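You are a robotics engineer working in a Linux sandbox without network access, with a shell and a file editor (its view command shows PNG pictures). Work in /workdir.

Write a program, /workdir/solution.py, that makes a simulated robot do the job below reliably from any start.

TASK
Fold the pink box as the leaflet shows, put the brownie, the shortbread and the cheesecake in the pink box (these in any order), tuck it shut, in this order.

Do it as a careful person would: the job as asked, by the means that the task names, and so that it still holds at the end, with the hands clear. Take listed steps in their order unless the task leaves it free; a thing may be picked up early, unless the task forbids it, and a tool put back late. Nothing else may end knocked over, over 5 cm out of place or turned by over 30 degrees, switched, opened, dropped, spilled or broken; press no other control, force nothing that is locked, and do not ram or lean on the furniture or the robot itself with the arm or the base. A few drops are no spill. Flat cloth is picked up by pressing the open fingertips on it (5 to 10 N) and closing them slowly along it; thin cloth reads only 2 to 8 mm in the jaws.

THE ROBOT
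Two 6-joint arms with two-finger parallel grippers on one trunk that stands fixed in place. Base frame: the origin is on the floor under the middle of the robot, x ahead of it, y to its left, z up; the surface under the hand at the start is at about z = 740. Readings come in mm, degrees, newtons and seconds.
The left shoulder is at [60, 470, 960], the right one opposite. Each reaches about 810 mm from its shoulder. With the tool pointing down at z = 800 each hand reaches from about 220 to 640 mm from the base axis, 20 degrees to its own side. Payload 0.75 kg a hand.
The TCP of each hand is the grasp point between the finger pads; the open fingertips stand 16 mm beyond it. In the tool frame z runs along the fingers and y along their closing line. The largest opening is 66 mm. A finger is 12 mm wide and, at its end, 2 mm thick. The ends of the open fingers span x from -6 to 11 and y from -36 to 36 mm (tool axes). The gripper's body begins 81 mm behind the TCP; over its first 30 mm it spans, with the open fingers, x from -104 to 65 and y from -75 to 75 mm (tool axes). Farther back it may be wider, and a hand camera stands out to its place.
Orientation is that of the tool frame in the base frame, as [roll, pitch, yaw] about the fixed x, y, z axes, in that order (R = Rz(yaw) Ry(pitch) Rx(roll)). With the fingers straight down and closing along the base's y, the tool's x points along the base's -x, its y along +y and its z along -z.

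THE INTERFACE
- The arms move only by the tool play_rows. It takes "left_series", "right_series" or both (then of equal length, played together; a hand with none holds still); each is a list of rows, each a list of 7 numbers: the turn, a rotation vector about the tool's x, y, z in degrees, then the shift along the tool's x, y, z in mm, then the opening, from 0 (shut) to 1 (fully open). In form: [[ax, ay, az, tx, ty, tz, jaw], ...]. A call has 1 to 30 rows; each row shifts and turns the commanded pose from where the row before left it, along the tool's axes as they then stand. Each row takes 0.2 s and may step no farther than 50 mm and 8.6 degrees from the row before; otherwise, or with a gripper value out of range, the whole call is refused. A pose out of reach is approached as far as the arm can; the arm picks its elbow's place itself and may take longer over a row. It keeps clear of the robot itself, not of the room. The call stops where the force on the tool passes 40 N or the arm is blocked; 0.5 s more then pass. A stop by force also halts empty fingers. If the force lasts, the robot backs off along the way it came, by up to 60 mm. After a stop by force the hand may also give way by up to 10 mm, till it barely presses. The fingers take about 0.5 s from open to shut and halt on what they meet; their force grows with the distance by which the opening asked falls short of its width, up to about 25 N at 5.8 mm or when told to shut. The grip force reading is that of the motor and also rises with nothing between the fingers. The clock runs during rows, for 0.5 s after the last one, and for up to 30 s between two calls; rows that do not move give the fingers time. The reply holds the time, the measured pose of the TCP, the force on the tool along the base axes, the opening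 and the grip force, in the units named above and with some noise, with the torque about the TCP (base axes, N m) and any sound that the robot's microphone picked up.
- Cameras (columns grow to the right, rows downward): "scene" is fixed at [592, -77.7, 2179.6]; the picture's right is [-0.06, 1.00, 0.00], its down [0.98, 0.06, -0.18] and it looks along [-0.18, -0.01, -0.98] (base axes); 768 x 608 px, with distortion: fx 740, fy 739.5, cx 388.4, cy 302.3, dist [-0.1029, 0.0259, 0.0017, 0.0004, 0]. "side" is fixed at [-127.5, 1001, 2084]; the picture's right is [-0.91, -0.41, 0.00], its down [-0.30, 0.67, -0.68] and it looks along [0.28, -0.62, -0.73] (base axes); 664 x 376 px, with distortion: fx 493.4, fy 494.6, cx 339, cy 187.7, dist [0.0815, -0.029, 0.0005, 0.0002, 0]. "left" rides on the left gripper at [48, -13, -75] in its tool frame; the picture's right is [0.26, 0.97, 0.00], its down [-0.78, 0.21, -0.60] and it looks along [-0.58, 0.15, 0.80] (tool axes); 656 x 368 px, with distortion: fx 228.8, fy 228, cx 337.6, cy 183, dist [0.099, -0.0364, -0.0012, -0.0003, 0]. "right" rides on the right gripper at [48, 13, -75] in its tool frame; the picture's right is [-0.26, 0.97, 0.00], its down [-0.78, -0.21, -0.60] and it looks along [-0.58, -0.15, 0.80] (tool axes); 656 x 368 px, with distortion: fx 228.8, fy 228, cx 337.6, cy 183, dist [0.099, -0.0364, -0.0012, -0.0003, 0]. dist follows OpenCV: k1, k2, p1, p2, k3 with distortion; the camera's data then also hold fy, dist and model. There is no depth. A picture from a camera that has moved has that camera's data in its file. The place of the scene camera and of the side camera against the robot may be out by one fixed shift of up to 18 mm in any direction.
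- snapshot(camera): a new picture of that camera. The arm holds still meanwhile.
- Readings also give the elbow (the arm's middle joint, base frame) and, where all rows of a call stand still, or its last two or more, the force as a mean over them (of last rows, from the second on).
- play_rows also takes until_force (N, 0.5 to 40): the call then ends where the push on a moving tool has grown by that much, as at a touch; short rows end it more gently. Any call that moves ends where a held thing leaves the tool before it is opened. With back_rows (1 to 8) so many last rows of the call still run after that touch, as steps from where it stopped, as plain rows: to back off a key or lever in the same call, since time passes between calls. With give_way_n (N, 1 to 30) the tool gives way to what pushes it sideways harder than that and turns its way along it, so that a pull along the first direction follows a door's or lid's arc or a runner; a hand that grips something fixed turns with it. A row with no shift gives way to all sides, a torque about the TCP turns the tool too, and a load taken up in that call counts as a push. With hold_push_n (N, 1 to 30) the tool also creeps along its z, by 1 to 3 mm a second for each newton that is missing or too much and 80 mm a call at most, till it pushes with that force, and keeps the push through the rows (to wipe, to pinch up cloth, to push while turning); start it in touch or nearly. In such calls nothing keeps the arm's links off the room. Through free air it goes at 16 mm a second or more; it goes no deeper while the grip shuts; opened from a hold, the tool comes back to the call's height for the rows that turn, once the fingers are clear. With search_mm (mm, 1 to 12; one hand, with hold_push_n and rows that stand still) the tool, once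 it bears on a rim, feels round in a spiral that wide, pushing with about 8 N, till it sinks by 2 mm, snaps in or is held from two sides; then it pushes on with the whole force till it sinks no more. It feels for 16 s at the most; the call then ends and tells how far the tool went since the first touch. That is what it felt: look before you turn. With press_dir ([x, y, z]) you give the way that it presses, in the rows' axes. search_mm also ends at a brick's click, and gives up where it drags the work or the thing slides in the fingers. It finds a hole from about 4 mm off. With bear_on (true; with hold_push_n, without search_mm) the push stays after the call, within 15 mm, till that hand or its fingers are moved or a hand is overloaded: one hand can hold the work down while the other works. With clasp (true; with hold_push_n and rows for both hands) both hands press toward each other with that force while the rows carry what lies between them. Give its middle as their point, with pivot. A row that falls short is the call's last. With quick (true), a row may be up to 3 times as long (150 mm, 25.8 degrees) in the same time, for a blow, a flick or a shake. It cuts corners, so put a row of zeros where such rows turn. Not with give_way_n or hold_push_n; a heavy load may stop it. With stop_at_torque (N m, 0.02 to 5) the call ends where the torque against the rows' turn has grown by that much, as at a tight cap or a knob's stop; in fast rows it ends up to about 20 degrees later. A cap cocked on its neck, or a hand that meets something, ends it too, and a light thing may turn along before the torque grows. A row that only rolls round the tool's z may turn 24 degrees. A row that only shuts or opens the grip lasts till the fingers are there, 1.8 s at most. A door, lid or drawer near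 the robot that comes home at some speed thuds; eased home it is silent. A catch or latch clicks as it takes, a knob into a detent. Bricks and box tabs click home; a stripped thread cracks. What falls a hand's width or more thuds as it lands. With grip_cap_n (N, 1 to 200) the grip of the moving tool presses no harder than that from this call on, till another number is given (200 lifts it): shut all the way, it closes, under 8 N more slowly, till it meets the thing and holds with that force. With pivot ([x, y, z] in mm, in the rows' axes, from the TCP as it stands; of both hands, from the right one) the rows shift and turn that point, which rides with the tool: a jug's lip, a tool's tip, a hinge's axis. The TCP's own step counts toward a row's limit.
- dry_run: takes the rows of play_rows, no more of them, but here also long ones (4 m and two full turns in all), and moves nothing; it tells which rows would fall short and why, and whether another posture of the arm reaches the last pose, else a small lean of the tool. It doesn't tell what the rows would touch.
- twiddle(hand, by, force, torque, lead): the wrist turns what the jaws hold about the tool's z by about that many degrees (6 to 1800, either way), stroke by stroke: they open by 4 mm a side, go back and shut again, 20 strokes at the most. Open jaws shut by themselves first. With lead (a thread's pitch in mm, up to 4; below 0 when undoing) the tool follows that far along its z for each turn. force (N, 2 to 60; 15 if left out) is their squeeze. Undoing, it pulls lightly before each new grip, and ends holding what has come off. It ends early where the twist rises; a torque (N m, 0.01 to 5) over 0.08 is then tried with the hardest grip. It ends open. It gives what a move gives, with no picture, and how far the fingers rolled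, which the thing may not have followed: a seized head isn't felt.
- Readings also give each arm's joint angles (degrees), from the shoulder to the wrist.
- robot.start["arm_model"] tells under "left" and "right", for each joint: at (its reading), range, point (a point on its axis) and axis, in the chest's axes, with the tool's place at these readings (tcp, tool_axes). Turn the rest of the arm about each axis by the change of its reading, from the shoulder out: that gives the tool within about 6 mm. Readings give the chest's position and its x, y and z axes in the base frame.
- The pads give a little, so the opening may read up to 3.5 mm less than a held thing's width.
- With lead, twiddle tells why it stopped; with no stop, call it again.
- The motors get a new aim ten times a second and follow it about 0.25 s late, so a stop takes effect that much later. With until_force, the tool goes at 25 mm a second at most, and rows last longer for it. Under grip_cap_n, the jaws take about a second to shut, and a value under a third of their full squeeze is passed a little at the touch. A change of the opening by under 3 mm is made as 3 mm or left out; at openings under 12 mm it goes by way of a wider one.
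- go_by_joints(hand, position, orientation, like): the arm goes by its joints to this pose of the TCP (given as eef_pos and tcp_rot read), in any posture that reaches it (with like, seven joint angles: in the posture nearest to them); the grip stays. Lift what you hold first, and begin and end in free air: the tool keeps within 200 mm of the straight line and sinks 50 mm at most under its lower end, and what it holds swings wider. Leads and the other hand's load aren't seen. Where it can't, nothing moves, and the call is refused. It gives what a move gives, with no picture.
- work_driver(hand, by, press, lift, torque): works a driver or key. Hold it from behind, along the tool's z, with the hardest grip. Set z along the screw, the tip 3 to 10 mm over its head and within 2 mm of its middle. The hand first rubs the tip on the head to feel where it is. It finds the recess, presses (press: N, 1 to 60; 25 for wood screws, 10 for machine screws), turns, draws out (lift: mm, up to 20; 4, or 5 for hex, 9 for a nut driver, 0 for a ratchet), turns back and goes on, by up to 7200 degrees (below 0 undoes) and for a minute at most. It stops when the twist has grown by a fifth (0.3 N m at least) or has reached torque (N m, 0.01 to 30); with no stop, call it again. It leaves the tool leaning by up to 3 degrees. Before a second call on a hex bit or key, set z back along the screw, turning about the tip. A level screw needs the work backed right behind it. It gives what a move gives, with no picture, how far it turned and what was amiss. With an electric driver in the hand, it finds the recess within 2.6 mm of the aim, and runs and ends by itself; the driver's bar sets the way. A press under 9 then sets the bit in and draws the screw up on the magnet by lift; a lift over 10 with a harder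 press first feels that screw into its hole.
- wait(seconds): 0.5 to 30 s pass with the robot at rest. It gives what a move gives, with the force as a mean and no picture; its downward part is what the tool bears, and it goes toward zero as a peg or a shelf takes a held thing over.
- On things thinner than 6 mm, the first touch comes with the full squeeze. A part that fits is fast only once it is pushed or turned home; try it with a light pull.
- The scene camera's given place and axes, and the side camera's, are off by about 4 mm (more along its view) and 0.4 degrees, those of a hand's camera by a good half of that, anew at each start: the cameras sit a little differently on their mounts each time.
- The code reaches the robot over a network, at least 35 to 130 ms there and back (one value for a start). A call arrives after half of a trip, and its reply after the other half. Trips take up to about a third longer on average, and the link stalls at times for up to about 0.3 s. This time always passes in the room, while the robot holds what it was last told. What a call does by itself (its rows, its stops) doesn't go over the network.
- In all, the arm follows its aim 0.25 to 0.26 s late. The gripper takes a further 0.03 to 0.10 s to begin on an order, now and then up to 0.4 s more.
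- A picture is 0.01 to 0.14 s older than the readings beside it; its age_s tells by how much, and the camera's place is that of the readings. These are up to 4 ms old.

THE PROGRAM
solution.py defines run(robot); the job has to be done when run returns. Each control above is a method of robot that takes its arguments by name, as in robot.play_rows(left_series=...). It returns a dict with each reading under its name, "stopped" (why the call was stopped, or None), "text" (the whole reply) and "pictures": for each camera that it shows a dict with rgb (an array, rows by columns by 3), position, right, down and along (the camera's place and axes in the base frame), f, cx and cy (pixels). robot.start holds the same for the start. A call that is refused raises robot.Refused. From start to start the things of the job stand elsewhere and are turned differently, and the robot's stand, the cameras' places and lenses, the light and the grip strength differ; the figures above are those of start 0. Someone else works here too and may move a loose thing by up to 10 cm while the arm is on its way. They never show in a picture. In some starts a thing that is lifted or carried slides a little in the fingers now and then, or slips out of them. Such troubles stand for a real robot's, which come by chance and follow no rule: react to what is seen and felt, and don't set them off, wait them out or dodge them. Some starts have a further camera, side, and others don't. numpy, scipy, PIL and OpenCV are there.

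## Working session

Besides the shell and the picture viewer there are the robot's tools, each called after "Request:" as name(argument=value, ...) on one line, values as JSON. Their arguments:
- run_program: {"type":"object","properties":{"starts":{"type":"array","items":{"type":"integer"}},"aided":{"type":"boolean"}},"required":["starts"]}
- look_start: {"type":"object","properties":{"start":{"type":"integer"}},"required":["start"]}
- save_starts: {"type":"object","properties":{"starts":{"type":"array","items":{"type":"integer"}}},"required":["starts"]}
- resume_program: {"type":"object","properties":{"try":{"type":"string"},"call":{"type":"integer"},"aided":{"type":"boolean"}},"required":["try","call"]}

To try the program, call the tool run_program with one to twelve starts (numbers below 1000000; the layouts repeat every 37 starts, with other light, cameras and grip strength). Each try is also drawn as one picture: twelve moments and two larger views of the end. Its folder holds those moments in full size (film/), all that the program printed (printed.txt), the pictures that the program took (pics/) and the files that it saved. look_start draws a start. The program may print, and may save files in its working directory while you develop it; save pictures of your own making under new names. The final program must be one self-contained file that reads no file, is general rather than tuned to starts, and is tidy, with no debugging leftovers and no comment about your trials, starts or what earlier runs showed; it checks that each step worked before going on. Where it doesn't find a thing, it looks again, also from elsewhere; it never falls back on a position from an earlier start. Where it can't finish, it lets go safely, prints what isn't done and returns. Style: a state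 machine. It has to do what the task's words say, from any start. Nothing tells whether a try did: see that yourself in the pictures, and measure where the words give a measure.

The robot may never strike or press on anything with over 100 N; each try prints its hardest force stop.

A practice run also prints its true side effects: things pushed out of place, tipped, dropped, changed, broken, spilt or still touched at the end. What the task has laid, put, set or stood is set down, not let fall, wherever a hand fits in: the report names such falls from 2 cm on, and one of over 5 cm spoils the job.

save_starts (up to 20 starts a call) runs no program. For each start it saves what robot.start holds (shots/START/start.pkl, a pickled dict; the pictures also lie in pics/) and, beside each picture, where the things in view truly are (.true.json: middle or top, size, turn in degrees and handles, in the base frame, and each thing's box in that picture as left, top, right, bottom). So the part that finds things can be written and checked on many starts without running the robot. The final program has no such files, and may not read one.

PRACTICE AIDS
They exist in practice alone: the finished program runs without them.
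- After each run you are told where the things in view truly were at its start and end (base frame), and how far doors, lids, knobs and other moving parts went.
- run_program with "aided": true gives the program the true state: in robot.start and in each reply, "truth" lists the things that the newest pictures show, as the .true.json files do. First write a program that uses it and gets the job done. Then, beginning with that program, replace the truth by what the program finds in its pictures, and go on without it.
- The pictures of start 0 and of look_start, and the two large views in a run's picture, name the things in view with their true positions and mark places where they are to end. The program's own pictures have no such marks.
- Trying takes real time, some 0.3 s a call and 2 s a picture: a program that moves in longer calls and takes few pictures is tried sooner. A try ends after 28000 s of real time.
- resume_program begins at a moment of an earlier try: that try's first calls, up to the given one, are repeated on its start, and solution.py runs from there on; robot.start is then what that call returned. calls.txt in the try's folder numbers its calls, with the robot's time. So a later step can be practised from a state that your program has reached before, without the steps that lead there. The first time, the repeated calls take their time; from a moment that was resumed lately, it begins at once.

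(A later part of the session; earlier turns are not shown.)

View /tmp/m.png

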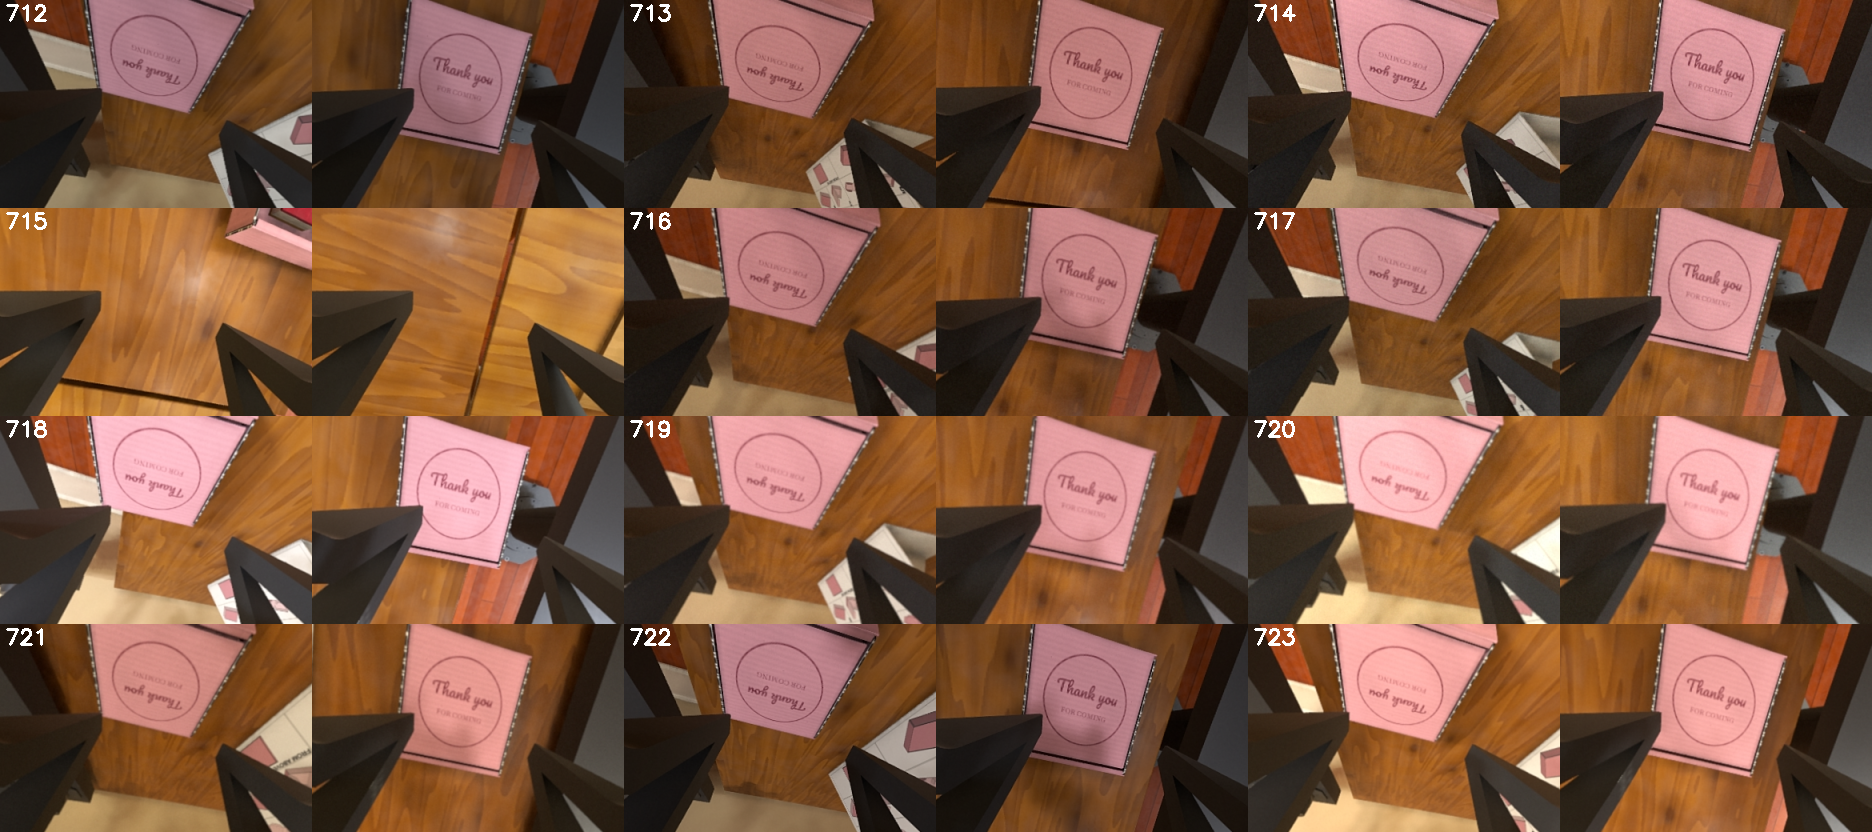

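View /workdir/runs/122_start715/film.png

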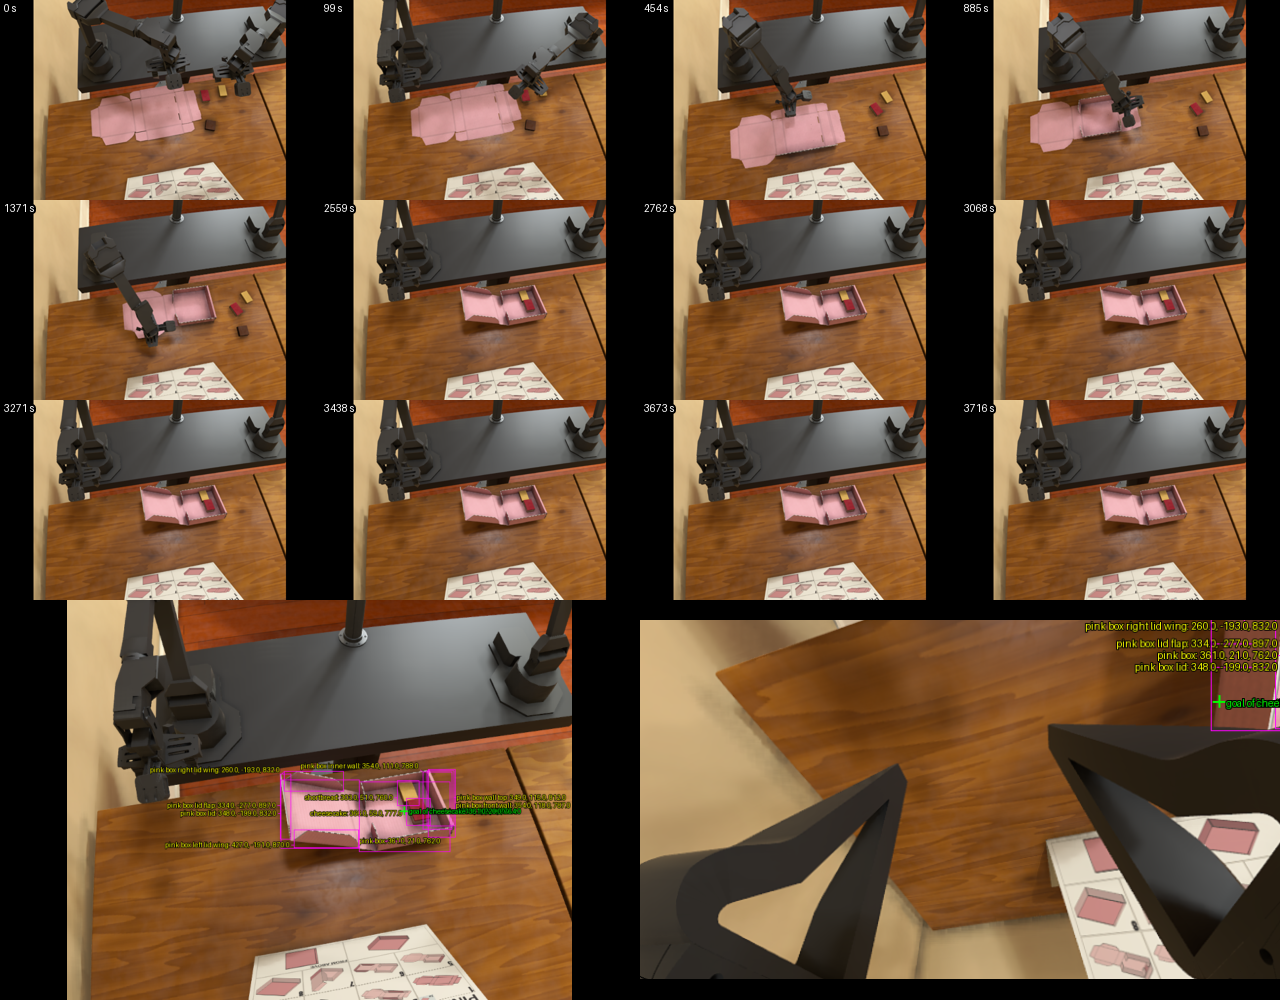

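```bash
cd /workdir && cat src/h_job.py
```

```text
# ------------------------------------------------------------------------------------------------ the job
# Where the arms work best on each part: the middle of the base (x, y), and where and how the hand meets the crease.
Fold = namedtuple('Fold', 'station along side goal top')
FOLDS = {'far side': Fold((325, -200), -55, 1, 79, 140), 'near side': Fold((460, -200), -55, -1, 79, 140),
         'inner': Fold((362, -290), 0, -1, 60, 140), 'far wing': Fold((345, -20), -245, 1, 87, 138),
         'flap': Fold((365, -25), 0, 1, 53, 110), 'near wing': Fold((460, -30), -240, -1, 87, 138)}
TURN_STATION, EAR_STATION, LOCK_STATION = (395, -85), (380, -225), (385, -90)
LID_STATION, FILL_STATION = (400, -15), (370, 20)
SIDES = 'far side', 'near side'
KEEP_CLEAR = 190                                # cakes must lie beyond this y while the box is folded
SHELF = {'cheesecake': (33, -39), 'shortbread': (33, 39), 'brownie': (-30, 8)}         # their places in the box
ENOUGH, AMPLE = 5, 16                           # margins of a rehearsal


class Job:
    """The state machine. A state's method returns True when its step is seen to be done; otherwise it has made one
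    stroke toward that and is entered again."""

    def __init__(self, robot):
        self.rig, self.room = Rig(robot), Room()
        self.left, self.right = self.rig.arms
        self.eyes = Eyes(self.rig, self.room)
        self.visits, self.strokes, self.locked = Counter(), Counter(), False
        ears = ['far back ear', 'near back ear', 'near front ear', 'far front ear']
        self.states = {
            'survey the table': self.eyes.survey,
            'calibrate the arms': self.eyes.calibrate,
            'set the cakes aside': self.set_cakes_aside,
            'lay the blank straight': self.lay_straight,
            **{'raise the ' + name: partial(self.raise_panel, name) for name in SIDES},
            **{'turn in the ' + name: partial(self.turn_in, name) for name in ears},
            'raise the inner wall': partial(self.raise_panel, 'inner'),
            'lock the front wall': self.lock,
            'press its rim level': self.level,
            **{'raise the ' + name: partial(self.raise_panel, name) for name in ('far wing', 'flap', 'near wing')},
            **{'square the ' + name: partial(self.square, name) for name in ears[1::-1]},
            'raise the back wall': self.raise_back,
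            **{'put in the ' + name: partial(self.put_in, name) for name in CAKES},
            'tuck the box shut': self.shut,
            'press the lid level': self.press_shut}
        self.state = next(iter(self.states))

    def run(self):
        names = list(self.states)
        while self.state and self.visits[self.state] < 24:
            self.visits[self.state] += 1
            try:
                if self.states[self.state]():
                    print('Done:', self.state)
                    self.state = dict(zip(names, names[1:])).get(self.state)
            except (Trouble, self.rig.robot.Refused) as trouble:
                print('Trouble (%s): %s' % (self.state, trouble))
                self.recover()
        self.recover(park=True)
        if self.state:
            print('Not done:', ', '.join(names[names.index(self.state):]))

    def recover(self, park=False):
        """Each hand lets go and draws back into free air."""
        for arm in self.rig.arms:
            try:
                if clearance(self.room, obstacles(self.rig, self.room, arm), arm.pose, arm.width) < 30:
                    gap, back = min(WIDE, arm.width + 22) if arm.width > .8 else 0, arm.pose @ frame(-45 * Z)
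                    self.rig.move({arm: [Point(arm.pose, gap)]}, step=8, rest=3, grip=FIRM)
                    self.rig.move({arm: [back, raised(back, 25)]}, step=10, rest=2)
                    arm.resume()
                if park:
                    self.eyes.park(arm)
            except (Trouble, self.rig.robot.Refused) as trouble:
                print('Trouble in drawing back: %s' % trouble)

    def look(self, arm, name, along=0.):
        self.eyes.look(arm, name, along)
        if self.locked and self.room.angles['front'] < 75:
            self.state = 'lock the front wall'
            raise Trouble('the front wall has come open')

    # -------------------------------------------------------------------------------------------- choosing strokes
    def rehearse(self, stroke, place, cake=None):
        rehearsal = Rehearsal(self.rig, self.room, place, cake)
        stroke(rehearsal)
        return rehearsal

    def choose(self, strokes, place):
        """The first of these strokes that has ample room with the box at `place`, or else the one with most."""
        best = (-np.inf, None)
        for stroke in strokes:
            best = max(best, (self.rehearse(stroke, place).margin, stroke), key=lambda choice: choice[0])
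            if best[0] >= AMPLE:
                break
        return best

    def off_leaflet(self, place):
        return self.room.off_leaflet(apply(place, card_points(self.room.angles)))

    def perform(self, stroke, place, cake=None):
        first = self.rehearse(stroke, place, cake).arms[0]
        self.eyes.park(self.rig.other(first))
        stroke(Performance(self.rig, self.room, self.eyes, place))

    def walls(self):
        return [name for name in SIDES if self.room.angles[name] > 60]

    def stationed(self, strokes, station):
        """The stroke to make if the box stands well for it; otherwise the box is moved and None is returned.
        The box can be turned only by a wall."""
        margin, stroke = self.choose(strokes, self.room.box)
        margin = min(margin, self.off_leaflet(self.room.box) + 4)
        turn = 90 if self.walls() else place_of(self.room.box)[2]
        astray = place_of(self.room.box) - (*station, turn)
        if margin >= ENOUGH and norm(astray[:2]) < (45 if margin >= AMPLE else 35) and abs(wrap(astray[2])) < 9:
            return stroke
        best = (-np.inf, None)
        for shift in sorted(product(range(-72, 73, 12), repeat=2), key=norm):
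            place = on_table(*np.add(station, shift), turn)
            if AMPLE - norm(shift) / 8 > best[0]:
                room = min(AMPLE, self.choose(strokes, place)[0], self.off_leaflet(place))
                best = max(best, (room - norm(shift) / 8, place), key=lambda choice: choice[0])
        astray = place_of(inv(best[1]) @ self.room.box)
        if abs(astray[2]) < 8 and norm(astray[:2]) < (25 if margin >= ENOUGH else 7) and margin > -3:
            return stroke
        self.move_box(best[1])
        return None

    def move_box(self, to):
        flat = self.room.angles['back'] < 15
        ways = [partial(carry, arm=arm, name=name, along=along, side=FOLDS[name].side * arm.side, lean=lean, to=to)
                for arm in ((self.right, self.left) if flat else (self.left,)) for name in self.walls()[::-1]
                for lean in (0, 12, 25) for along in ((-40, -65, 0) if flat else (30,))]
        if flat and (not ways or norm((to - self.room.box)[:3, 3]) > 30):
            shifted = frame(to[:3, 3], self.room.box[:3, :3])
            ways += [partial(drag, spot=spot, looks=looks, lean=lean, to=shifted)
                     for lean, looks in ((0, -90), (20, -30), (35, -45)) for spot in ((-50, -15), (-50, 25))]
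        margin, stroke = self.choose(ways, self.room.box)
        if margin < -3:
            raise Trouble('the box cannot be moved')
        self.perform(stroke, self.room.box)

    def work(self, strokes, station, expect):
        """Makes one of the strokes, or first moves the box. `expect` holds the angles that it should leave."""
        stroke = self.stationed(strokes, station)
        if stroke:
            self.strokes[self.state] += 1
            try:
                self.perform(stroke, self.room.box)
            finally:
                self.room.expected = expect

    def reached(self, angle, goal, usual):
        """A crease that stays short of its goal after the usual number of strokes is let off a little."""
        return angle >= goal - 2 * max(0, self.strokes[self.state] + 1 - usual)

    # -------------------------------------------------------------------------------------------- folding
    def lay_straight(self):
        self.look(self.right, 'base')
        if self.reached(-abs(wrap(place_of(self.room.box)[2] - 90)), -6, 2):
            return True
        self.work([partial(swivel, lean=lean) for lean in (32, 20)], TURN_STATION, {})

    def raise_panel(self, name):
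        fold = FOLDS[name]
        self.look(self.right, name, fold.along)
        angle = self.room.angles[name] + (self.room.angles['rim'] if name == 'inner' else 0)
        if angle > 45 and self.reached(angle, fold.goal, 7 if 'wing' in name else 4):
            return True
        where, made = dict(name=name, along=fold.along, side=fold.side), self.strokes[self.state]
        low = 22 if 'wing' in name else 20
        if angle < (low if made < 3 else 27 if made % 2 else 11):         # a stubborn edge gets both strokes by turns
            strokes, expect = [partial(prise, **where)], {name: 22}
        elif 'wing' in name and angle > 55:
            strokes, expect = [partial(flatten, **where)], {name: 90}
        else:
            strokes = [partial(scoop, slant=slant, top=fold.top, **where) for slant in (32, 43, 55)]
            expect = {'inner': 60, 'rim': 4} if name == 'inner' else {name: sprung(fold.top) - 2}
        self.work([partial(stroke, lean=lean) for stroke in strokes for lean in (0, 8, 16)], fold.station, expect)

    @staticmethod
    def ear_strokes(name, top):
        return [partial(turn_ear, name=name, flip=flip, slant=slant, top=top)
                for slant in (0, 8, -8, 16, -16) for flip in (1, -1)]

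    def turn_in(self, name):
        self.look(self.right, name)
        if self.reached(self.room.angles[name], 72, 2):
            return True
        self.work(self.ear_strokes(name, 143), EAR_STATION, {name: 80})

    def square(self, name):
        """The back wall closes over the back ears only if they stand square."""
        self.look(self.right, name)
        if self.reached(self.room.angles[name], 86.5, 2):
            return True
        self.work([partial(steadied, stroke=stroke, across=-42 if 'near' in name else 42)
                   for stroke in self.ear_strokes(name, 154)], LID_STATION, {name: 90})

    def lock(self):
        self.locked = False
        self.look(self.left if self.room.box[1, 3] > LOCK_STATION[1] - 50 else self.right, 'front')
        strokes = self.strokes[self.state]
        if self.room.angles['front'] < 75:
            self.rig.clicks = 0
            self.work([lock_front], LOCK_STATION, {**ROLLED, 'near side': 88, 'far side': 88})
        elif self.rig.clicks < 2 and strokes < 7:
            self.work([partial(press_rim, along=(0, 45, -45)[strokes % 3])], LOCK_STATION, {})
        else:
            self.locked = True
        return self.locked

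    def level(self):
        """The tabs click home while the rim still slopes a little."""
        self.look(self.right, 'front')
        if self.strokes[self.state]:
            return True
        self.work([partial(level_rim, along=along) for along in (0, 25, -25)], self.room.box[:2, 3], {})

    def raise_back(self):
        self.look(self.right, 'lid')
        back, lid = self.room.angles['back'], self.room.angles['lid']
        if back + lid > 24:
            return True
        if lid_point(back, lid)[1] < 11:
            stroke, expect = lift_lid, {'back': 8, 'lid': -2}
        else:
            stroke, expect = raise_back, {'back': 35, 'lid': -1}
        self.work([partial(steadied, stroke=stroke, across=0)], LID_STATION, expect)

    # -------------------------------------------------------------------------------------------- the cakes
    def cake_strokes(self, name, arm, places, most=np.inf):
        """Yields (awkwardness, stroke) for each way to take a cake to the first of `places(grasp)` that has room."""
        cake = self.room.cakes[name]
        for awkwardness, grasp, gap in cake_grasps(name):
            if awkwardness > most:
                return
            stroke = partial(move_cake, arm=arm, name=name, grasp=grasp, gap=gap)
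            if arm.room(cake @ grasp) > 1 and self.rehearse(partial(stroke, to=cake), cake, name).margin > 4:
                for to in places:
                    if self.rehearse(partial(stroke, to=to), cake, name).margin > 4:
                        yield awkwardness, partial(stroke, to=to)
                        break

    def handy(self, name):
        return any(self.cake_strokes(name, self.left, [self.room.cakes[name]], most=15))

    def set_aside(self, name):
        """The stroke that takes a cake to free table near the left arm, or at least nearer, and its awkwardness."""
        cake, others = self.room.cakes[name], np.vstack([self.room.cake_points(but=name), self.eyes.blank_points()])
        for extra, arm, ys in (0, self.left, range(KEEP_CLEAR + 20, 400, 20)), (200, self.right, range(-60, 60, 20)):
            outward = heading(cake[:3, 3] - arm.shoulder)
            spots = [np.array([x, y, TABLE]) for x, y in product(range(340, 560, 20), ys)]
            spots = [spot for spot in spots if norm((others - spot)[:, :2], axis=1).min() > 72]
            near = cake[:3, 3] if arm is self.left else self.left.shoulder
            spots.sort(key=lambda spot: norm(spot - near) + 1500 * self.eyes.cluttered(spot))
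            places = [frame(spot, Rz(heading(spot - arm.shoulder) - outward) @ cake[:3, :3]) for spot in spots[:25]]
            for awkwardness, stroke in self.cake_strokes(name, arm, places):
                return awkwardness + extra, stroke
            nearer = frame(Rz(outward) @ (-60, 0, 0)) @ cake
            for hook in cake_hooks(name, outward - place_of(cake)[2]):
                stroke = partial(draw_cake, arm=arm, name=name, hook=hook, to=nearer)
                if norm(cake[:3, 3] - arm.shoulder) > 600 and self.rehearse(stroke, cake, name).margin > 4:
                    return 100 + extra, stroke
        return np.inf, None

    def make_cake_stroke(self, name, stroke):
        if stroke is None:
            raise Trouble('the %s cannot be taken' % name)
        self.perform(stroke, self.room.cakes[name], name)
        self.room.cakes[name] = stroke.keywords['to']

    def set_cakes_aside(self):
        todo = [name for name, cake in self.room.cakes.items() if cake[1, 3] < KEEP_CLEAR or not self.handy(name)]
        if not todo:
            return True
        name = min(todo, key=lambda name: self.set_aside(name)[0])
        self.eyes.look_at_cake(name)
        self.make_cake_stroke(name, self.set_aside(name)[1])
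        self.eyes.look_at_cake(name, close=False)

    def inside(self, name):
        return abs(apply(inv(self.room.box) @ self.room.cakes[name], shell(cake_block(name), 100))[:, :2]).max() < 82

    def put_in(self, name):
        self.look(self.left, 'base')
        if not self.stationed([partial(brace_front)], FILL_STATION):
            return False
        self.eyes.look_at_cake(name, close=not self.inside(name))
        if self.inside(name):
            return True
        places = [self.room.box @ frame((*SHELF[name], CARD), Rz(turn))
                  for turn in (range(0, 360, 90) if name == 'brownie' else (90, 270))]
        stroke = next(self.cake_strokes(name, self.left, places, most=30), None) or self.set_aside(name)
        self.make_cake_stroke(name, stroke[1])

    # -------------------------------------------------------------------------------------------- closing
    def lid_down(self):
        """How far the lid has come round from lying open; it is level with the rim at 180."""
        self.look(self.left, 'flap')
        return self.room.angles['back'] + self.room.angles['lid']

    def shut(self):
        down = self.lid_down()
        if down > 166 and self.room.angles['flap'] > 68:
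            return True
        if down > 80:
            self.work([tuck], np.add(FILL_STATION, (0, 25)), {'back': 87, 'lid': 86, 'flap': 90})
        else:
            self.work([bend_lid], FILL_STATION, {'back': 53, 'lid': 47})

    def press_shut(self):
        down = self.lid_down()
        if self.strokes[self.state] and self.reached(down, 176, 2):
            return True
        if down > 160:
            self.work([press_lid], FILL_STATION, {'back': 89, 'lid': 91, 'flap': 87})
        else:
            self.state = 'tuck the box shut'


def run(robot):
    Job(robot).run()
```

```bash
cd /workdir && cat src/g_strokes.py | sed -n 330,519p; cat src/f_motion.py
```

```text
                do.move(left, [squeezing(0)], rest=15, grip=grip)
            do.move(right, [on_rim(-45, 51, 33)], step=3, rest=8)
    do.move(left, [squeezing(WIDE)], rest=3)
    if not do.latched:
        do.wait(6)
    do.move(left, [squeezing(WIDE, 60)], step=12)
    leave_rim(do, -45)


def level_rim(do, along):
    """Bears on the inner edge of the locked wall's rim with the slanted edge of the shut fingertips."""
    pose = hand((82.4, along, WALL + 2), 0, 12)
    pin(do, do.right, pose, 0, 29)
    do.wait(18)
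    unpin(do, do.right, pose)


def lid_point(back, lid, along=LID):
    """A point of the lid's outer face, in a section across the back wall's crease."""
    return chain((WALL, back), (along, back + lid)) + outer_face(back + lid)


def lift_lid(do):
    """Lifts the flat lid by a wing, so that a finger can get under it."""
    def holding(back, lift=0, gap=0, force=0):
        pose = across_card({**do.angles, 'back': back, 'lid': 0}, 'near wing', (-250, 108 + lift), (0, -1), -1, 22)
        return Point(pose, gap, force * np.array([sin(back) - 2 * cos(back), 0, 2 * sin(back) + cos(back)]))

    pinch(do, do.right, partial(holding, do.angles['back'] + .8 * do.angles['lid']))
    do.move(do.right, [holding(back, force=1) for back in sweep(do.angles['back'], 45, 3)], step=14)
    do.wait(8)
    do.move(do.right, [holding(back) for back in sweep(45, 14, 4)], step=14)
    let_go(do, do.right, partial(holding, 14))


def raise_back(do):
    """Pushes the lid and the back wall up from below, a little past upright."""
    cut, start = Section('back', 0, 1, -8), do.angles['back'] + .8 * do.angles['lid']

    def under(back, away=(0, 0)):
        out, up = lid_point(back, 0) - polar(20, max(45, back))
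        return cut.outer(np.add((out, max(4, up)), away), 45, WIDE)

    do.reach(do.right, under(start, (46, 8)))
    do.move(do.right, [under(start, (40, 0)), under(start)], step=10)
    do.move(do.right, [under(back) for back in sweep(start, 96, 3)], step=14)
    do.wait(10)
    do.move(do.right, [under(back) for back in sweep(92, 36, 4)] + [under(36, (50, -15))], step=14)


def front_stick(point, force=(0, 0), tilt=45):
    """The shut left hand, reaching in over the front wall."""
    return Section('front', 0, -1, 10).at(point, tilt, 0, 2, force)


def brace_front(do):
    do.reach(do.left, front_stick((12, 30)))
    do.move(do.left, [front_stick((3.4, 28))], step=4)


def unbrace_front(do):
    do.move(do.left, [front_stick((14, 32)), front_stick((68, 70))], step=10)


def bend_lid(do):
    """Brings the lid nearly down once, so that it stays bent over."""
    cut, start = Section('back', 0, 1, -8), do.angles['back'] + .8 * do.angles['lid']

    def behind(back, lid, away=(0, 0)):
        tilt = np.interp(lid, (40, 80), (46, 40))
        return cut.at(lid_point(back, lid) - polar(25, max(116 - tilt, back + lid)) + away, tilt, 0, -2)

    brace_front(do)
    do.reach(do.right, behind(start, 0, (40, 0)))
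    do.move(do.right, [behind(back, 0) for back in sweep(start - 2, 88, 3)], step=12)
    do.move(do.right, [behind(88, lid) for lid in sweep(0, 60, 2)], step=10)
    unbrace_front(do)
    do.move(do.right, [behind(88, lid) for lid in sweep(60, 82, 2)], step=10)
    do.wait(10)
    do.move(do.right, [behind(88, lid) for lid in sweep(80, 0, 3)] + [behind(88, 0, (35, 10))], step=12)


def tuck(do):
    """The right hand sits astride the back corner and brings the lid down; the left one folds the flap inside."""
    left, right, cut = do.left, do.right, Section('back', 0, 1, -8)
    flap, top = do.angles['flap'], 112

    def astride(lid, away=(0, 0)):
        low, along = np.array([CARD / 2, 43.]), polar(1, 90 + lid)
        to_hinge = low - lid_point(90, lid, 0)
        high = (to_hinge @ along + np.sqrt((to_hinge @ along) ** 2 - to_hinge @ to_hinge + WIDE ** 2)) * along
        push = (-2 * (lid > 58), 0)
        return cut.outer(low + away, min(50, 180 - heading(high - to_hinge)), WIDE, push)

    def on_flap(lid, bend, away=(0, 0)):
        out, up = chain((WALL, 90), (LID, 90 + lid), (33, 90 + lid + bend)) + outer_face(90 + lid + bend)
        return front_stick(np.add((-out - 2 * 96.6, up), away), (-.05 * (bend - flap) * (not any(away)), 0))

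    def lower(lids, step):
        do.move(right, [astride(lid) for lid in lids], step=step)
        do.settle(right)

    brace_front(do)
    do.reach(right, astride(0, (85, 0)))
    do.move(right, [astride(0, (30, 0))], step=8)
    lower([0, *sweep(44, 58, 2)], 6)
    unbrace_front(do)
    lower(sweep(58, 71, 1), 6)
    do.move(left, [on_flap(71, flap, (45, 15))], step=20)
    do.move(left, [on_flap(71, flap, (10, 8))], step=10, rest=2)
    do.settle(left)
    do.move(left, [on_flap(71, bend) for bend in sweep(flap, top, 5)], step=4, rest=2)
    lids = sweep(72, 78, 1)
    do.together({left: [on_flap(lid, top) for lid in lids], right: [astride(lid) for lid in lids]}, step=10)
    lower([78], 6)
    lower(sweep(79, 83, 1), 6)
    do.move(left, [on_flap(78, top, away) for away in ((6, 2), (28, 14), (60, 50))], step=5)
    do.move(right, [astride(83, away)._replace(force=(0, 0, 0)) for away in ((10, 15), (40, 70))], step=8)


def press_lid(do):
    """Presses the lid down level with the rim."""
    def at(z):
        return front_stick((-25, z), tilt=20)

    do.reach(do.left, at(90))
    do.move(do.left, [at(70), at(51)], step=4, rest=10)
    do.move(do.left, [at(60), at(95)], step=6)


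def cake_grasps(name):
    """Ways to take a cake, as (awkwardness, hand pose in the cake's frame, opening), the plainest first."""
    length, width, _ = CAKES[name]
    choices = product(range(0, 360, 90 if length == width else 180), (0, 8, -8),
                      (0, 15, 30, 40, 46, -15, -30, -38), (0, 10, -10))
    for awkwardness, turn, skew, lean, along in sorted(
            (max(lean, -1.3 * lean) + 2 * abs(skew) + 1.5 * abs(along), turn, skew, lean, along)
            for turn, skew, lean, along in choices):
        tip = Rz(turn) @ (along * X + 10 * sin(lean) * Rz(skew) @ X) + 3.5 * Z
        yield awkwardness, hand(tip, turn + skew, lean), WIDE if skew else min(WIDE, width + 16)


def hover(do, arm, name, point):
    do.reach(arm, point)
    if not do.sees(arm, name):
        raise Trouble('the %s is no longer there' % name)


def move_cake(do, arm, name, grasp, gap, to):
    """Takes a cake in a light grip, carries it low and sets it down at `to`."""
    width, goal = CAKES[name][1], inv(do.place) @ to @ grasp
    hover(do, arm, name, Point(raised(grasp, 34), gap))
    do.move(arm, [grasp], step=8, rest=1)
    do.move(arm, [Point(grasp, width + 7)] * 7 + [Point(grasp, 0)], rest=12, grip=3)
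    try:
        do.convey(arm, grasp, goal)
        held = do.width(arm, width) > width - 13
        if held:
            do.move(arm, [raised(goal, 8), raised(goal, .5)], step=6, rest=2)
    except Trouble:
        do.convey(arm, inv(do.place) @ arm.goal, grasp)
        do.move(arm, [grasp, Point(grasp, gap), raised(grasp, 60)], step=8)
        raise
    if not held:
        raise Trouble('the %s slipped out of the fingers' % name)
    do.move(arm, [Point(raised(goal, .5), width + 8)], rest=3)
    do.move(arm, [raised(goal, 25), raised(goal, 75)], step=14)


def cake_hooks(name, outward):
    """Poses of the shut hand (cake's frame) just behind a cake, as seen along the heading `outward`, and last,
    for where the arm does not reach that far, lightly on its top."""
    own, height = shell(cake_block(name), 4), CAKES[name][2]
    for deep, lean, swerve, aside in product((11, 7), (30, 40, 50), (0, 15, -15), (0, 10, -10, 20, -20, 28, -28)):
        looks = outward + swerve
        poses = [hand(Rz(looks) @ (ahead, aside, height - deep), looks, lean) for ahead in range(75, -10, -3)]
        yield from [pose for pose, nearer in zip(poses, poses[1:]) if off_hand(own, nearer, 0) < 3.5][:1]
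    for ahead, lean in product((0, -10), (40, 45)):
        yield hand(Rz(outward) @ (ahead, 0, height - 1), outward, lean)


def draw_cake(do, arm, name, hook, to):
    """Draws a cake that lies too far off for a sure grip over the table, toward `to`."""
    shift = (inv(do.place) @ to)[:3, 3]
    hover(do, arm, name, Point(raised(frame(.5 * shift) @ hook, 30), WIDE))
    do.reach(arm, Point(raised(hook, 22), 0))
    do.move(arm, [hook], step=5, rest=1)
    do.settle(arm, within=2)
    do.move(arm, [Point(frame(share * shift) @ hook, 0, -4 * Z) for share in (0, 1.2)], step=3)
    do.move(arm, [raised(frame(shift) @ hook, 25)], step=5)


# ------------------------------------------------------------------------------------------------ doing a stroke
# A stroke is a function that moves the hands through `do`, in the frame of the thing worked on. It is first
# given a Rehearsal, which only checks reach and clearance, and then a Performance.
class Rehearsal:
    """Finds how much room a stroke leaves, in mm or the like, with its thing at `place`."""

    def __init__(self, rig, room, place, cake=None):
        self.left, self.right = rig.arms
        self.room, self.angles, self.place, self.other = room, room.angles, place, rig.other
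        self.things = np.vstack([room.cake_points(but=cake), room.standing_card()]) if cake else room.cake_points()
        self.margin, self.arms, self.last, self.latched = np.inf, [], {}, False

    def move(self, arm, way, **_):
        if arm not in self.arms:
            self.arms.append(arm)
        for point in map(as_point, way):
            gap = self.last[arm].gap if point.gap is None else point.gap
            self.last[arm] = Point(point.pose, gap)
            pose = self.place @ point.pose
            self.margin = min(self.margin, 3 * arm.room(pose))
            if self.margin > -20:
                points = hand_points(pose, gap)
                low = points[points[:, 2] < TABLE + 4, 0]
                self.margin = min(self.margin, self.room.off_fixtures(points), off_hand(self.things, pose, gap) + 6,
                                  low.min(initial=np.inf) - self.room.table_from + 15,
                                  3 * (points[:len(BODY_POINTS), 2].min() - TABLE) + 10)
            if self.other(arm) in self.last:
                other = self.last[self.other(arm)]
                self.margin = min(self.margin, off_hand(hand_points(other.pose, other.gap), point.pose, gap))

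    def together(self, ways, **_):
        for arm, way in ways.items():
            self.move(arm, way)

    def reach(self, arm, point):
        self.move(arm, [point])

    def convey(self, arm, start, end):
        self.move(arm, [raised(start, 30), raised(end, 30)])

    def slide(self, arm, to):
        self.place = to
        self.move(arm, [self.last[arm]])

    def wait(self, seconds):
        pass

    def settle(self, arm, within=1.):
        pass

    def bear(self, arm):
        pass

    def width(self, arm, expected):
        return expected

    def sees(self, arm, name):
        return True

    def stays_down(self, arm, name):
        return True


class Performance:
    """Carries a stroke out on the thing at `place`."""

    def __init__(self, rig, room, eyes, place):
        self.rig, self.room, self.angles, self.place = rig, room, room.angles, place
        self.left, self.right = rig.arms
        self.wait, self.settle, self.bear, self.stays_down = rig.wait, rig.settle, rig.bear, eyes.stays_down

    @property
    def latched(self):
        return self.rig.clicks >= 2

    def placed(self, point):
        pose, gap, force = as_point(point)
        return Point(self.place @ pose, gap, self.place[:3, :3] @ force)

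    def move(self, arm, way, **options):
        self.together({arm: way}, **options)

    def together(self, ways, **options):
        self.rig.move({arm: [self.placed(point) for point in way] for arm, way in ways.items()}, **options)

    def reach(self, arm, point):
        """Goes through free air to the point, and takes up what the soft joints miss it by."""
        travel(self.rig, self.room, arm, self.placed(point))
        arm.gain = 1.
        self.rig.settle(arm)
        self.rig.settle(arm, within=3)

    def convey(self, arm, start, end):
        """Takes a held cake from above `start` to above `end`, no higher than what it passes asks for."""
        start, end = self.place @ start, self.place @ end
        cakes = [pose[:2, 3] for pose in self.room.cakes.values() if not np.allclose(pose, self.place)]
        walls, way = self.room.standing_card()[:, :2], []
        for pose in [start] + arm.swing(start, end, 3):
            over_cake = np.interp(norm(np.reshape(cakes, (-1, 2)) - pose[:2, 3], axis=1).min(initial=999),
                                  (95, 125), (33, 12))
            over_wall = np.interp(norm(walls - pose[:2, 3], axis=1).min(initial=999), (60, 100), (70, 0))
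            way.append(raised(pose, min(start[2, 3], end[2, 3]) + max(over_cake, over_wall) - pose[2, 3]))
        self.rig.move({arm: way + [raised(end, 28)]}, step=20, turn=5, rest=1)
        self.rig.settle(arm, within=2)

    def slide(self, arm, to):
        """Slides the box, which the hand has hold of, over the table."""
        grip, hold, press = inv(self.place) @ arm.goal, inv(arm.pose) @ self.place, arm.aim.point.force
        aim = self.place
        for _ in range(3):
            last, aim = aim, to @ inv(self.place) @ aim
            pull = .4 * norm(press) * unit(((aim - last) @ grip)[:3, 3])
            shares = sweep(0, 1, 10 / (1 + abs(place_of(inv(last) @ aim)[2])))[1:]
            way = [Point(between(last, aim, t) @ grip, None, press + pull) for t in shares]
            self.rig.move({arm: way}, step=14, turn=2.5, rest=1)
            self.room.box = self.place = on_table(*place_of(arm.pose @ hold))
            miss = place_of(inv(self.place) @ to)
            if norm(miss[:2]) < 5 and abs(miss[2]) < 1.5:
                break
        self.rig.move({arm: [Point(self.place @ grip, None, press)]}, step=8)

    def width(self, arm, expected):
        return arm.width

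    def sees(self, arm, name):
        """Whether the hand's camera shows the cake still in its place. If it was missed there before and then found
        again from above, this view is a poor one and does not count."""
        spot = self.place[:2, 3]
        found = find_cake(self.rig.view(arm), name, spot, (16, 16), self.place[2, 3], least=.6)
        there = (found is not None and norm(found[:2, 3] - spot) < 6) or norm(self.room.missed_at - spot) < 5
        self.room.missed_at = np.zeros(2) if there else spot
        return there


def obstacles(rig, room, arm):
    other = rig.other(arm)
    return np.vstack([room.standing_card(), room.cake_points(), hand_points(other.goal, other.width)])


def clearance(room, things, pose, gap):
    points = hand_points(pose, gap)
    return min(off_hand(things, pose, gap), room.off_fixtures(points), points[:, 2].min() - TABLE)


def travel(rig, room, arm, point, rest=1):
    """Takes the empty hand to a point by the lowest way that keeps it clear of everything."""
    things, (start, start_gap, _), (end, gap, _) = obstacles(rig, room, arm), arm.aim.point, point

    def away(pose, height, back):
        """Straight ways out of a pose: back along the fingers, then up."""
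        way = [pose @ frame(-back * Z)]
        way.append(raised(way[0], max(0, TABLE + height - way[0][2, 3])))
        while arm.room(way[1]) < 1 and norm(way[1][:3, 3] - arm.shoulder) > 350:
            way[1] = frame(10 * unit(arm.shoulder - way[1][:3, 3])) @ way[1]
        return way

    def worst(corners, gaps):
        """Least clearance along a way; near its ends only what they have themselves is asked for."""
        least = np.inf
        for A, B, opening in zip(corners, corners[1:], gaps):
            for t in sweep(0, 1, 20 / (norm((B - A)[:3, 3]) + 20))[1:]:
                pose = between(A, B, t)
                near = min(own + .4 * norm((pose - T)[:3, 3]) for T, own in ends)
                least = min(least, 3 * arm.room(pose), clearance(room, things, pose, opening) + max(0, 25 - near))
        return least

    ends = [(start, clearance(room, things, start, start_gap)), (end, clearance(room, things, end, gap))]
    ways = []
    for height, back in product((0, 60, 110, 170, 250, 330), (0, 45)):
        out, into = away(start, height, back), away(end, height, back)[::-1]
        if arm.ik(out[1]) is not None and arm.ik(into[0]) is not None:
            way = out + arm.swing(out[1], into[0]) + [into[1], end]
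            gaps = [start_gap] * 2 + [gap] * (len(way) - 2)
            ways.append((worst([start] + way, gaps), way, gaps))
            if ways[-1][0] > min(22, 3 * arm.room(start) - 1, 3 * arm.room(end) - 1):
                break
    if not ways or max(way[0] for way in ways) < -3:
        raise Trouble('the %s hand has no free way' % arm.name)
    _, way, gaps = max(ways, key=lambda way: way[0])
    points = [Point(pose, opening) for pose, opening, before in zip(way, gaps, [start] + way)
              if not np.allclose(pose, before)]
    slow = [Point(between(points[-2].pose if len(points) > 1 else start, end, t), gap) for t in (.5, .8)]
    rig.move({arm: points[:-1] + slow + [point]}, rest=rest)
```

```bash
cd /workdir && cat src/e_eyes.py; ls runs/122_start715/pics | wc -l; ls runs/122_start715/pics | tail -150 | tr '\n' ' '; grep -n "" runs/122_start715/calls.txt | awk 'NR>=800 && NR<=830' | cut -c1-250
```

```text
class Eyes:
    """Looks at the things from good viewpoints and keeps the room up to date."""

    def __init__(self, rig, room):
        self.rig, self.room = rig, room
        self.scene_error = np.eye(4)
        self.table = None                       # the scene camera's view of the table, without the arms
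        self.seen = {}                          # for each hand, the pixels that have shown card or wood

    def park(self, arm):
        pose = hand((280, -480 * arm.side, 1000), 0)
        if not np.allclose(arm.goal, pose):
            travel(self.rig, self.room, arm, Point(pose, WIDE))

    def overview(self):
        for arm in self.rig.arms:
            self.park(arm)
        self.table = self.rig.view()
        self.table.pose = self.scene_error @ self.table.pose
        return self.table

    def view_from(self, arm, eye, target, headings):
        """Takes a picture from as near to `eye` as the hand may go, its camera facing one of these headings."""
        self.park(self.rig.other(arm))
        things, outward = obstacles(self.rig, self.room, arm), heading(target - arm.shoulder)
        headings = sorted(headings, key=lambda looks: abs(wrap(looks - outward)))
        inward = unit((arm.shoulder - eye) * (1, 1, 0))
        for back, up in sorted(product(range(0, 300, 20), (0, 40, 80, -40)), key=norm):
            for looks in headings:
                pose = viewing(arm, eye + back * inward + up * Z, target, looks)
                if arm.room(pose) > 4 and clearance(self.room, things, pose, WIDE) > 30:
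                    return self.view_at(arm, pose)
        raise Trouble('the %s hand has no view there' % arm.name)

    def view_at(self, arm, pose):
        travel(self.rig, self.room, arm, Point(pose, WIDE), rest=2)
        return self.rig.view(arm)

    def mask_fingers(self, views):
        for view in views:
            seen = cv2.medianBlur(np.uint8(np.maximum(view.pink, view.wood) > .55), 5)
            self.seen[view.arm.name] = seen | self.seen.get(view.arm.name, 0)
        for view in views:
            seen = cv2.morphologyEx(self.seen[view.arm.name], cv2.MORPH_CLOSE, np.ones((7, 7)))
            view.free = np.float32(cv2.erode(seen, np.ones((7, 7)), borderValue=0))
        return views

    def blank_points(self):
        return apply(self.room.box, card_points(self.room.angles))

    def cluttered(self, spot):
        """The share of the table round a spot that does not show bare wood."""
        around = np.arange(-45, 46, 5.)
        bare = np.float32((self.table.wood > .4) & (self.table.wood > 2 * self.table.pink))
        return 1 - self.table.plan(bare, spot[0] + around, spot[1] + around, TABLE).mean()

    def panorama(self):
        """Views that cover the table from one place above it, taken with the right hand."""
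        eye = np.array([380, -150, TABLE + 380])
        return [self.view_from(self.rig.right, eye, np.array([x, eye[1], TABLE]), [0]) for x in (400, 280, 520, 700)]

    def find_box(self, turns):
        """Searches the table for the box, from above and then with the right hand's camera. Gives the views that
        showed it."""
        for outlook in (lambda: [self.overview()], self.panorama):
            views = outlook()
            box = find_box(views, self.room.shapes(), turns)
            if box is not None:
                self.room.box = box
                return views
        raise Trouble('the box is not in sight')

    def find_cake(self, name, not_at=None):
        """Searches the table for a cake, from above and then with the left hand's camera."""
        cake = find_cake(self.table, name, np.array([470., 100]), (260, 380), mm=3.)
        if cake is not None and not_at is not None and norm((cake - not_at)[:2, 3]) < 30:
            cake = None
        for x, y in product((360, 520), (60, 200, 340)):
            if cake is None:
                spot = np.array([x, y, TABLE])
                view = self.view_from(self.rig.left, spot + 330 * Z, spot, (0, -90, 90))
                cake = find_cake(view, name, spot[:2], (160, 160), mm=2.)
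        if cake is None:
            raise Trouble('the %s is not in sight' % name)
        return cake

    def survey(self):
        views = self.find_box(np.arange(0, 360, 4.))
        self.room.leaflet = find_leaflet(views) or find_leaflet(self.panorama())
        self.room.cakes = {name: self.find_cake(name) for name in CAKES}
        self.room.table_from = np.vstack([self.blank_points(), self.room.cake_points()])[:, 0].min()
        return True

    def blank_views(self, arm):
        """Views of the flat blank from hand poses like those of the strokes, or as near to them as there is room."""
        self.park(self.rig.other(arm))
        box, things = self.room.box, obstacles(self.rig, self.room, arm)
        outward = heading(box[:3, 3] - arm.shoulder)
        for looks, lean, roll, ahead, height in ((-70, -3, -9, -30, 130), (0, -30, 0, -30, 150), (70, -3, 9, -30, 130),
                                                 (70, 9, -28, 10, 70), (0, 25, 0, -10, 70), (-70, 9, 28, 10, 70),
                                                 (-20, -9, 30, -60, 80), (20, -9, -30, -60, 80)):
            for up, back in sorted(product((0, 40, 80, 120), range(-40, 400, 10)), key=lambda by: by[0] + abs(by[1])):
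                pose = hand(box[:3, 3] + Rz(outward) @ (ahead - back, 0, height + up), outward + looks, lean, roll)
                if arm.room(pose) > 4 and clearance(self.room, things, pose, WIDE) > 35:
                    yield self.view_at(arm, pose)
                    break

    def calibrate(self):
        """Finds the arms' joint offsets and the cameras' seats from views of the flat blank."""
        before = self.room.box
        views = self.mask_fingers([view for arm in self.rig.arms[::-1] for view in self.blank_views(arm)])
        sightings = list(filter(None, (sight_blank(view, before) for view in views)))
        self.survey()
        moved = place_of(inv(before) @ self.room.box)
        if norm(moved[:2]) > 4 or abs(moved[2]) > 1.5:
            raise Trouble('the blank was moved meanwhile')
        if any(sum(sighting[0].arm is arm for sighting in sightings) < 4 for arm in self.rig.arms):
            raise Trouble('too few views of the blank')
        box = calibrate(self.rig.arms, sightings, before)
        from_above = find_box([self.table], self.room.shapes(), [place_of(box)[2]])
        if from_above is not None:
            self.scene_error = frame((box - from_above)[:3, 3]) @ self.scene_error
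        self.survey()
        self.room.box = box
        return True

    def viewpoints(self, name, along):
        """What to look at to judge a crease, the way across it, and two places to look from (box frame)."""
        panel = PANELS[name]
        if name.endswith(' ear'):
            spot, out = np.array([93 * panel.out[0], 60 * PANELS[panel.parent].out[1], 30]), X
        elif name == 'base':
            spot, out = np.array([30, 0, 30]), X
        elif name == 'flap' and self.room.shapes()[0]['lid'] > 20:
            return np.array([-10, 0, 70]), X, [(20, 0, 370), (200, 0, 290)]
        else:
            on_crease = panel.pivot + along * abs(panel.out[[1, 0, 2]])
            spot = apply(unfolded(self.room.shapes()[0])[name], on_crease + .4 * panel.width * panel.out)
            out = panel.out
        return spot, out, [spot + 250 * Z + aside * out for aside in (-95, 95)]

    def look(self, arm, name, along=0.):
        """Two views of a panel, from either side of its crease, give the box's pose and its creases' angles."""
        room = self.room
        for _ in range(3):
            spot, out, eyes = self.viewpoints(name, along)
            eyes = sorted(apply(room.box, eyes), key=lambda eye: norm(eye - arm.pose[:3, 3]))
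            headings = heading(room.box[:3, :3] @ out) + np.array([0, 180])
            if self.observe([self.view_from(arm, eye, apply(room.box, spot), headings) for eye in eyes], name):
                return
            self.find_box(place_of(room.box)[2] + np.arange(-40, 41, 4.))
        raise Trouble('the box cannot be made out')

    def observe(self, views, name):
        """Fits the box to the views and tells whether it fits. Creases are let loose where edges are missing."""
        room = self.room
        loose = {crease for crease, angle in room.expected.items()
                 if crease == name or abs(angle - room.angles[crease]) > 14}
        self.mask_fingers(views)
        fit = best_fit(views, room.box, room.shapes(), loose)
        astray = {crease for panel, found, due in zip(PANELS, *fit.support(fit.x)) if found < .4 * due - 6
                  for crease in line_of(panel)}
        if astray:
            shapes = [fit.angles(fit.x)]
            if room.shapes()[0]['front'] > 75:
                shapes.append({**room.angles, **UNROLLED})
            again = best_fit(views, on_table(*fit.x[:3]), shapes, loose | astray)
            fit = again if again.worth(again.x) > fit.worth(fit.x) + 12 else fit
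        found, due = map(sum, fit.support(fit.x))
        if found > max(50, .6 * due):
            room.box, room.angles, room.expected = on_table(*fit.x[:3]), fit.seen_angles(), {}
            if room.angles['front'] > 75:                    # it stays upright only when rolled over the ears
                room.angles.update(ROLLED)
            return True

    def stays_down(self, arm, name):
        """Whether a view from where the hand stands shows the box still on the table, after work on this crease."""
        fit = fit_box(self.mask_fingers([self.rig.view(arm)]), self.room.box, self.room.angles, {name})
        found, due = map(sum, fit.support(fit.x))
        return found > .5 * due and norm(fit.x[:2] - self.room.box[:2, 3]) < 50

    def look_at_cake(self, name, close=True):
        """Finds a cake with a hand's camera; with `close`, again from just above it."""
        room, height = self.room, 270
        for _ in range(5):
            was = room.cakes[name]
            arm = min(self.rig.arms, key=lambda arm: norm(was[:3, 3] - arm.shoulder) + 90 * (arm is self.rig.right))
            target = was[:3, 3] + 20 * Z
            view = self.view_from(arm, target + height * Z, target, heading(target - arm.shoulder) + np.array([0, 180]))
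            boxed = abs(apply(inv(room.box), target)[:2]).max() < 90
            cake = find_cake(view, name, target[:2], (120, 120), TABLE + CARD * boxed, 2.)
            if cake is None:                                 # where it is expected, a fainter likeness will do
                cake = find_cake(view, name, target[:2], (22, 22), TABLE + CARD * boxed, 2., least=.92)
            if cake is None:
                self.overview()
                room.cakes[name], height = self.find_cake(name, was), 270
                continue
            room.cakes[name] = cake
            if norm((cake - was)[:2, 3]) < 20:
                fine = find_cake(view, name, cake[:2, 3], (6, 6), cake[2, 3])
                room.cakes[name] = cake if fine is None else fine
                if not close or height < 200:
                    return
                height = 165
        raise Trouble('the %s is not in sight' % name)
800
529_right.json 529_right.png 531_right.json 531_right.png 533_right.json 533_right.png 536_right.json 536_right.png 547_right.json 547_right.png 551_right.json 551_right.png 567_right.json 567_right.png 569_right.json 569_right.png 572_right.json 572_right.png 591_right.json 591_right.png 593_right.json 593_right.png 596_right.json 596_right.png 613_right.json 613_right.png 616_right.json 616_right.png 630_right.json 630_right.png 633_right.json 633_right.png 635_right.json 635_right.png 637_right.json 637_right.png 654_right.json 654_right.png 656_right.json 656_right.png 658_right.json 658_right.png 669_right.json 669_right.png 671_right.json 671_right.png 685_right.json 685_right.png 687_right.json 687_right.png 689_right.json 689_right.png 691_right.json 691_right.png 702_right.json 702_right.png 704_right.json 704_right.png 721_right.json 721_right.png 723_right.json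 723_right.png 725_right.json 725_right.png 741_right.json 741_right.png 743_right.json 743_right.png 760_right.json 760_right.png 763_right.json 763_right.png 765_right.json 765_right.png 768_right.json 768_right.png 783_right.json 783_right.png 786_right.json 786_right.png 809_right.json 809_right.png 812_right.json 812_right.png 814_right.json 814_right.png 817_right.json 817_right.png 837_right.json 837_right.png 841_right.json 841_right.png 843_right.json 843_right.png 845_right.json 845_right.png 865_right.json 865_right.png 867_right.json 867_right.png 889_right.json 889_right.png 892_right.json 892_right.png 895_left.json 895_left.png 898_left.json 898_left.png 911_left.json 911_left.png 914_left.json 914_left.png 916_left.json 916_left.png 918_left.json 918_left.png 924_left.json 924_left.png 938_left.json 938_left.png 941_left.json 941_left.png 943_left.json 943_left.png 945_left.json 945_left.png 948_left.json 948_left.png 950_left.json 950_left.png 952_left.json 952_left.png 958_left.json 958_left.png 971_left.json 971_left.png 974_left.json 974_left.png 976_left.json 976_left.png 978_left.json 978_left.png 982_left.json 982_left.png 984_left.json 984_left.png 986_left.json 986_left.png 992_left.json 992_left.png 800:800 2163.8 s snapshot
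801:801 2167.3 s play_rows
802:802 2167.4 s snapshot
803:803 2172.9 s play_rows
804:804 2179.7 s play_rows
805:805 2180.7 s play_rows
806:806 2181.8 s play_rows
807:807 2182.8 s play_rows
808:808 2183.8 s play_rows
809:809 2185.9 s play_rows
810:810 2189.2 s play_rows
811:811 2190.2 s play_rows
812:812 2191.3 s play_rows
813:813 2192.9 s play_rows
814:814 2199.6 s play_rows
815:815 2200.4 s play_rows
816:816 2211.0 s wait
817:817 2217.7 s play_rows
818:818 2219.1 s play_rows
819:819 2220.6 s play_rows
820:820 2221.6 s play_rows
821:821 2227.5 s play_rows
822:822 2233.4 s play_rows
823:823 2233.6 s snapshot
824:824 2240.3 s play_rows
825:825 2242.4 s play_rows
826:826 2242.5 s snapshot
827:827 2248.7 s play_rows
828:828 2254.8 s play_rows
829:829 2254.9 s snapshot
830:830 2261.7 s play_rows
```

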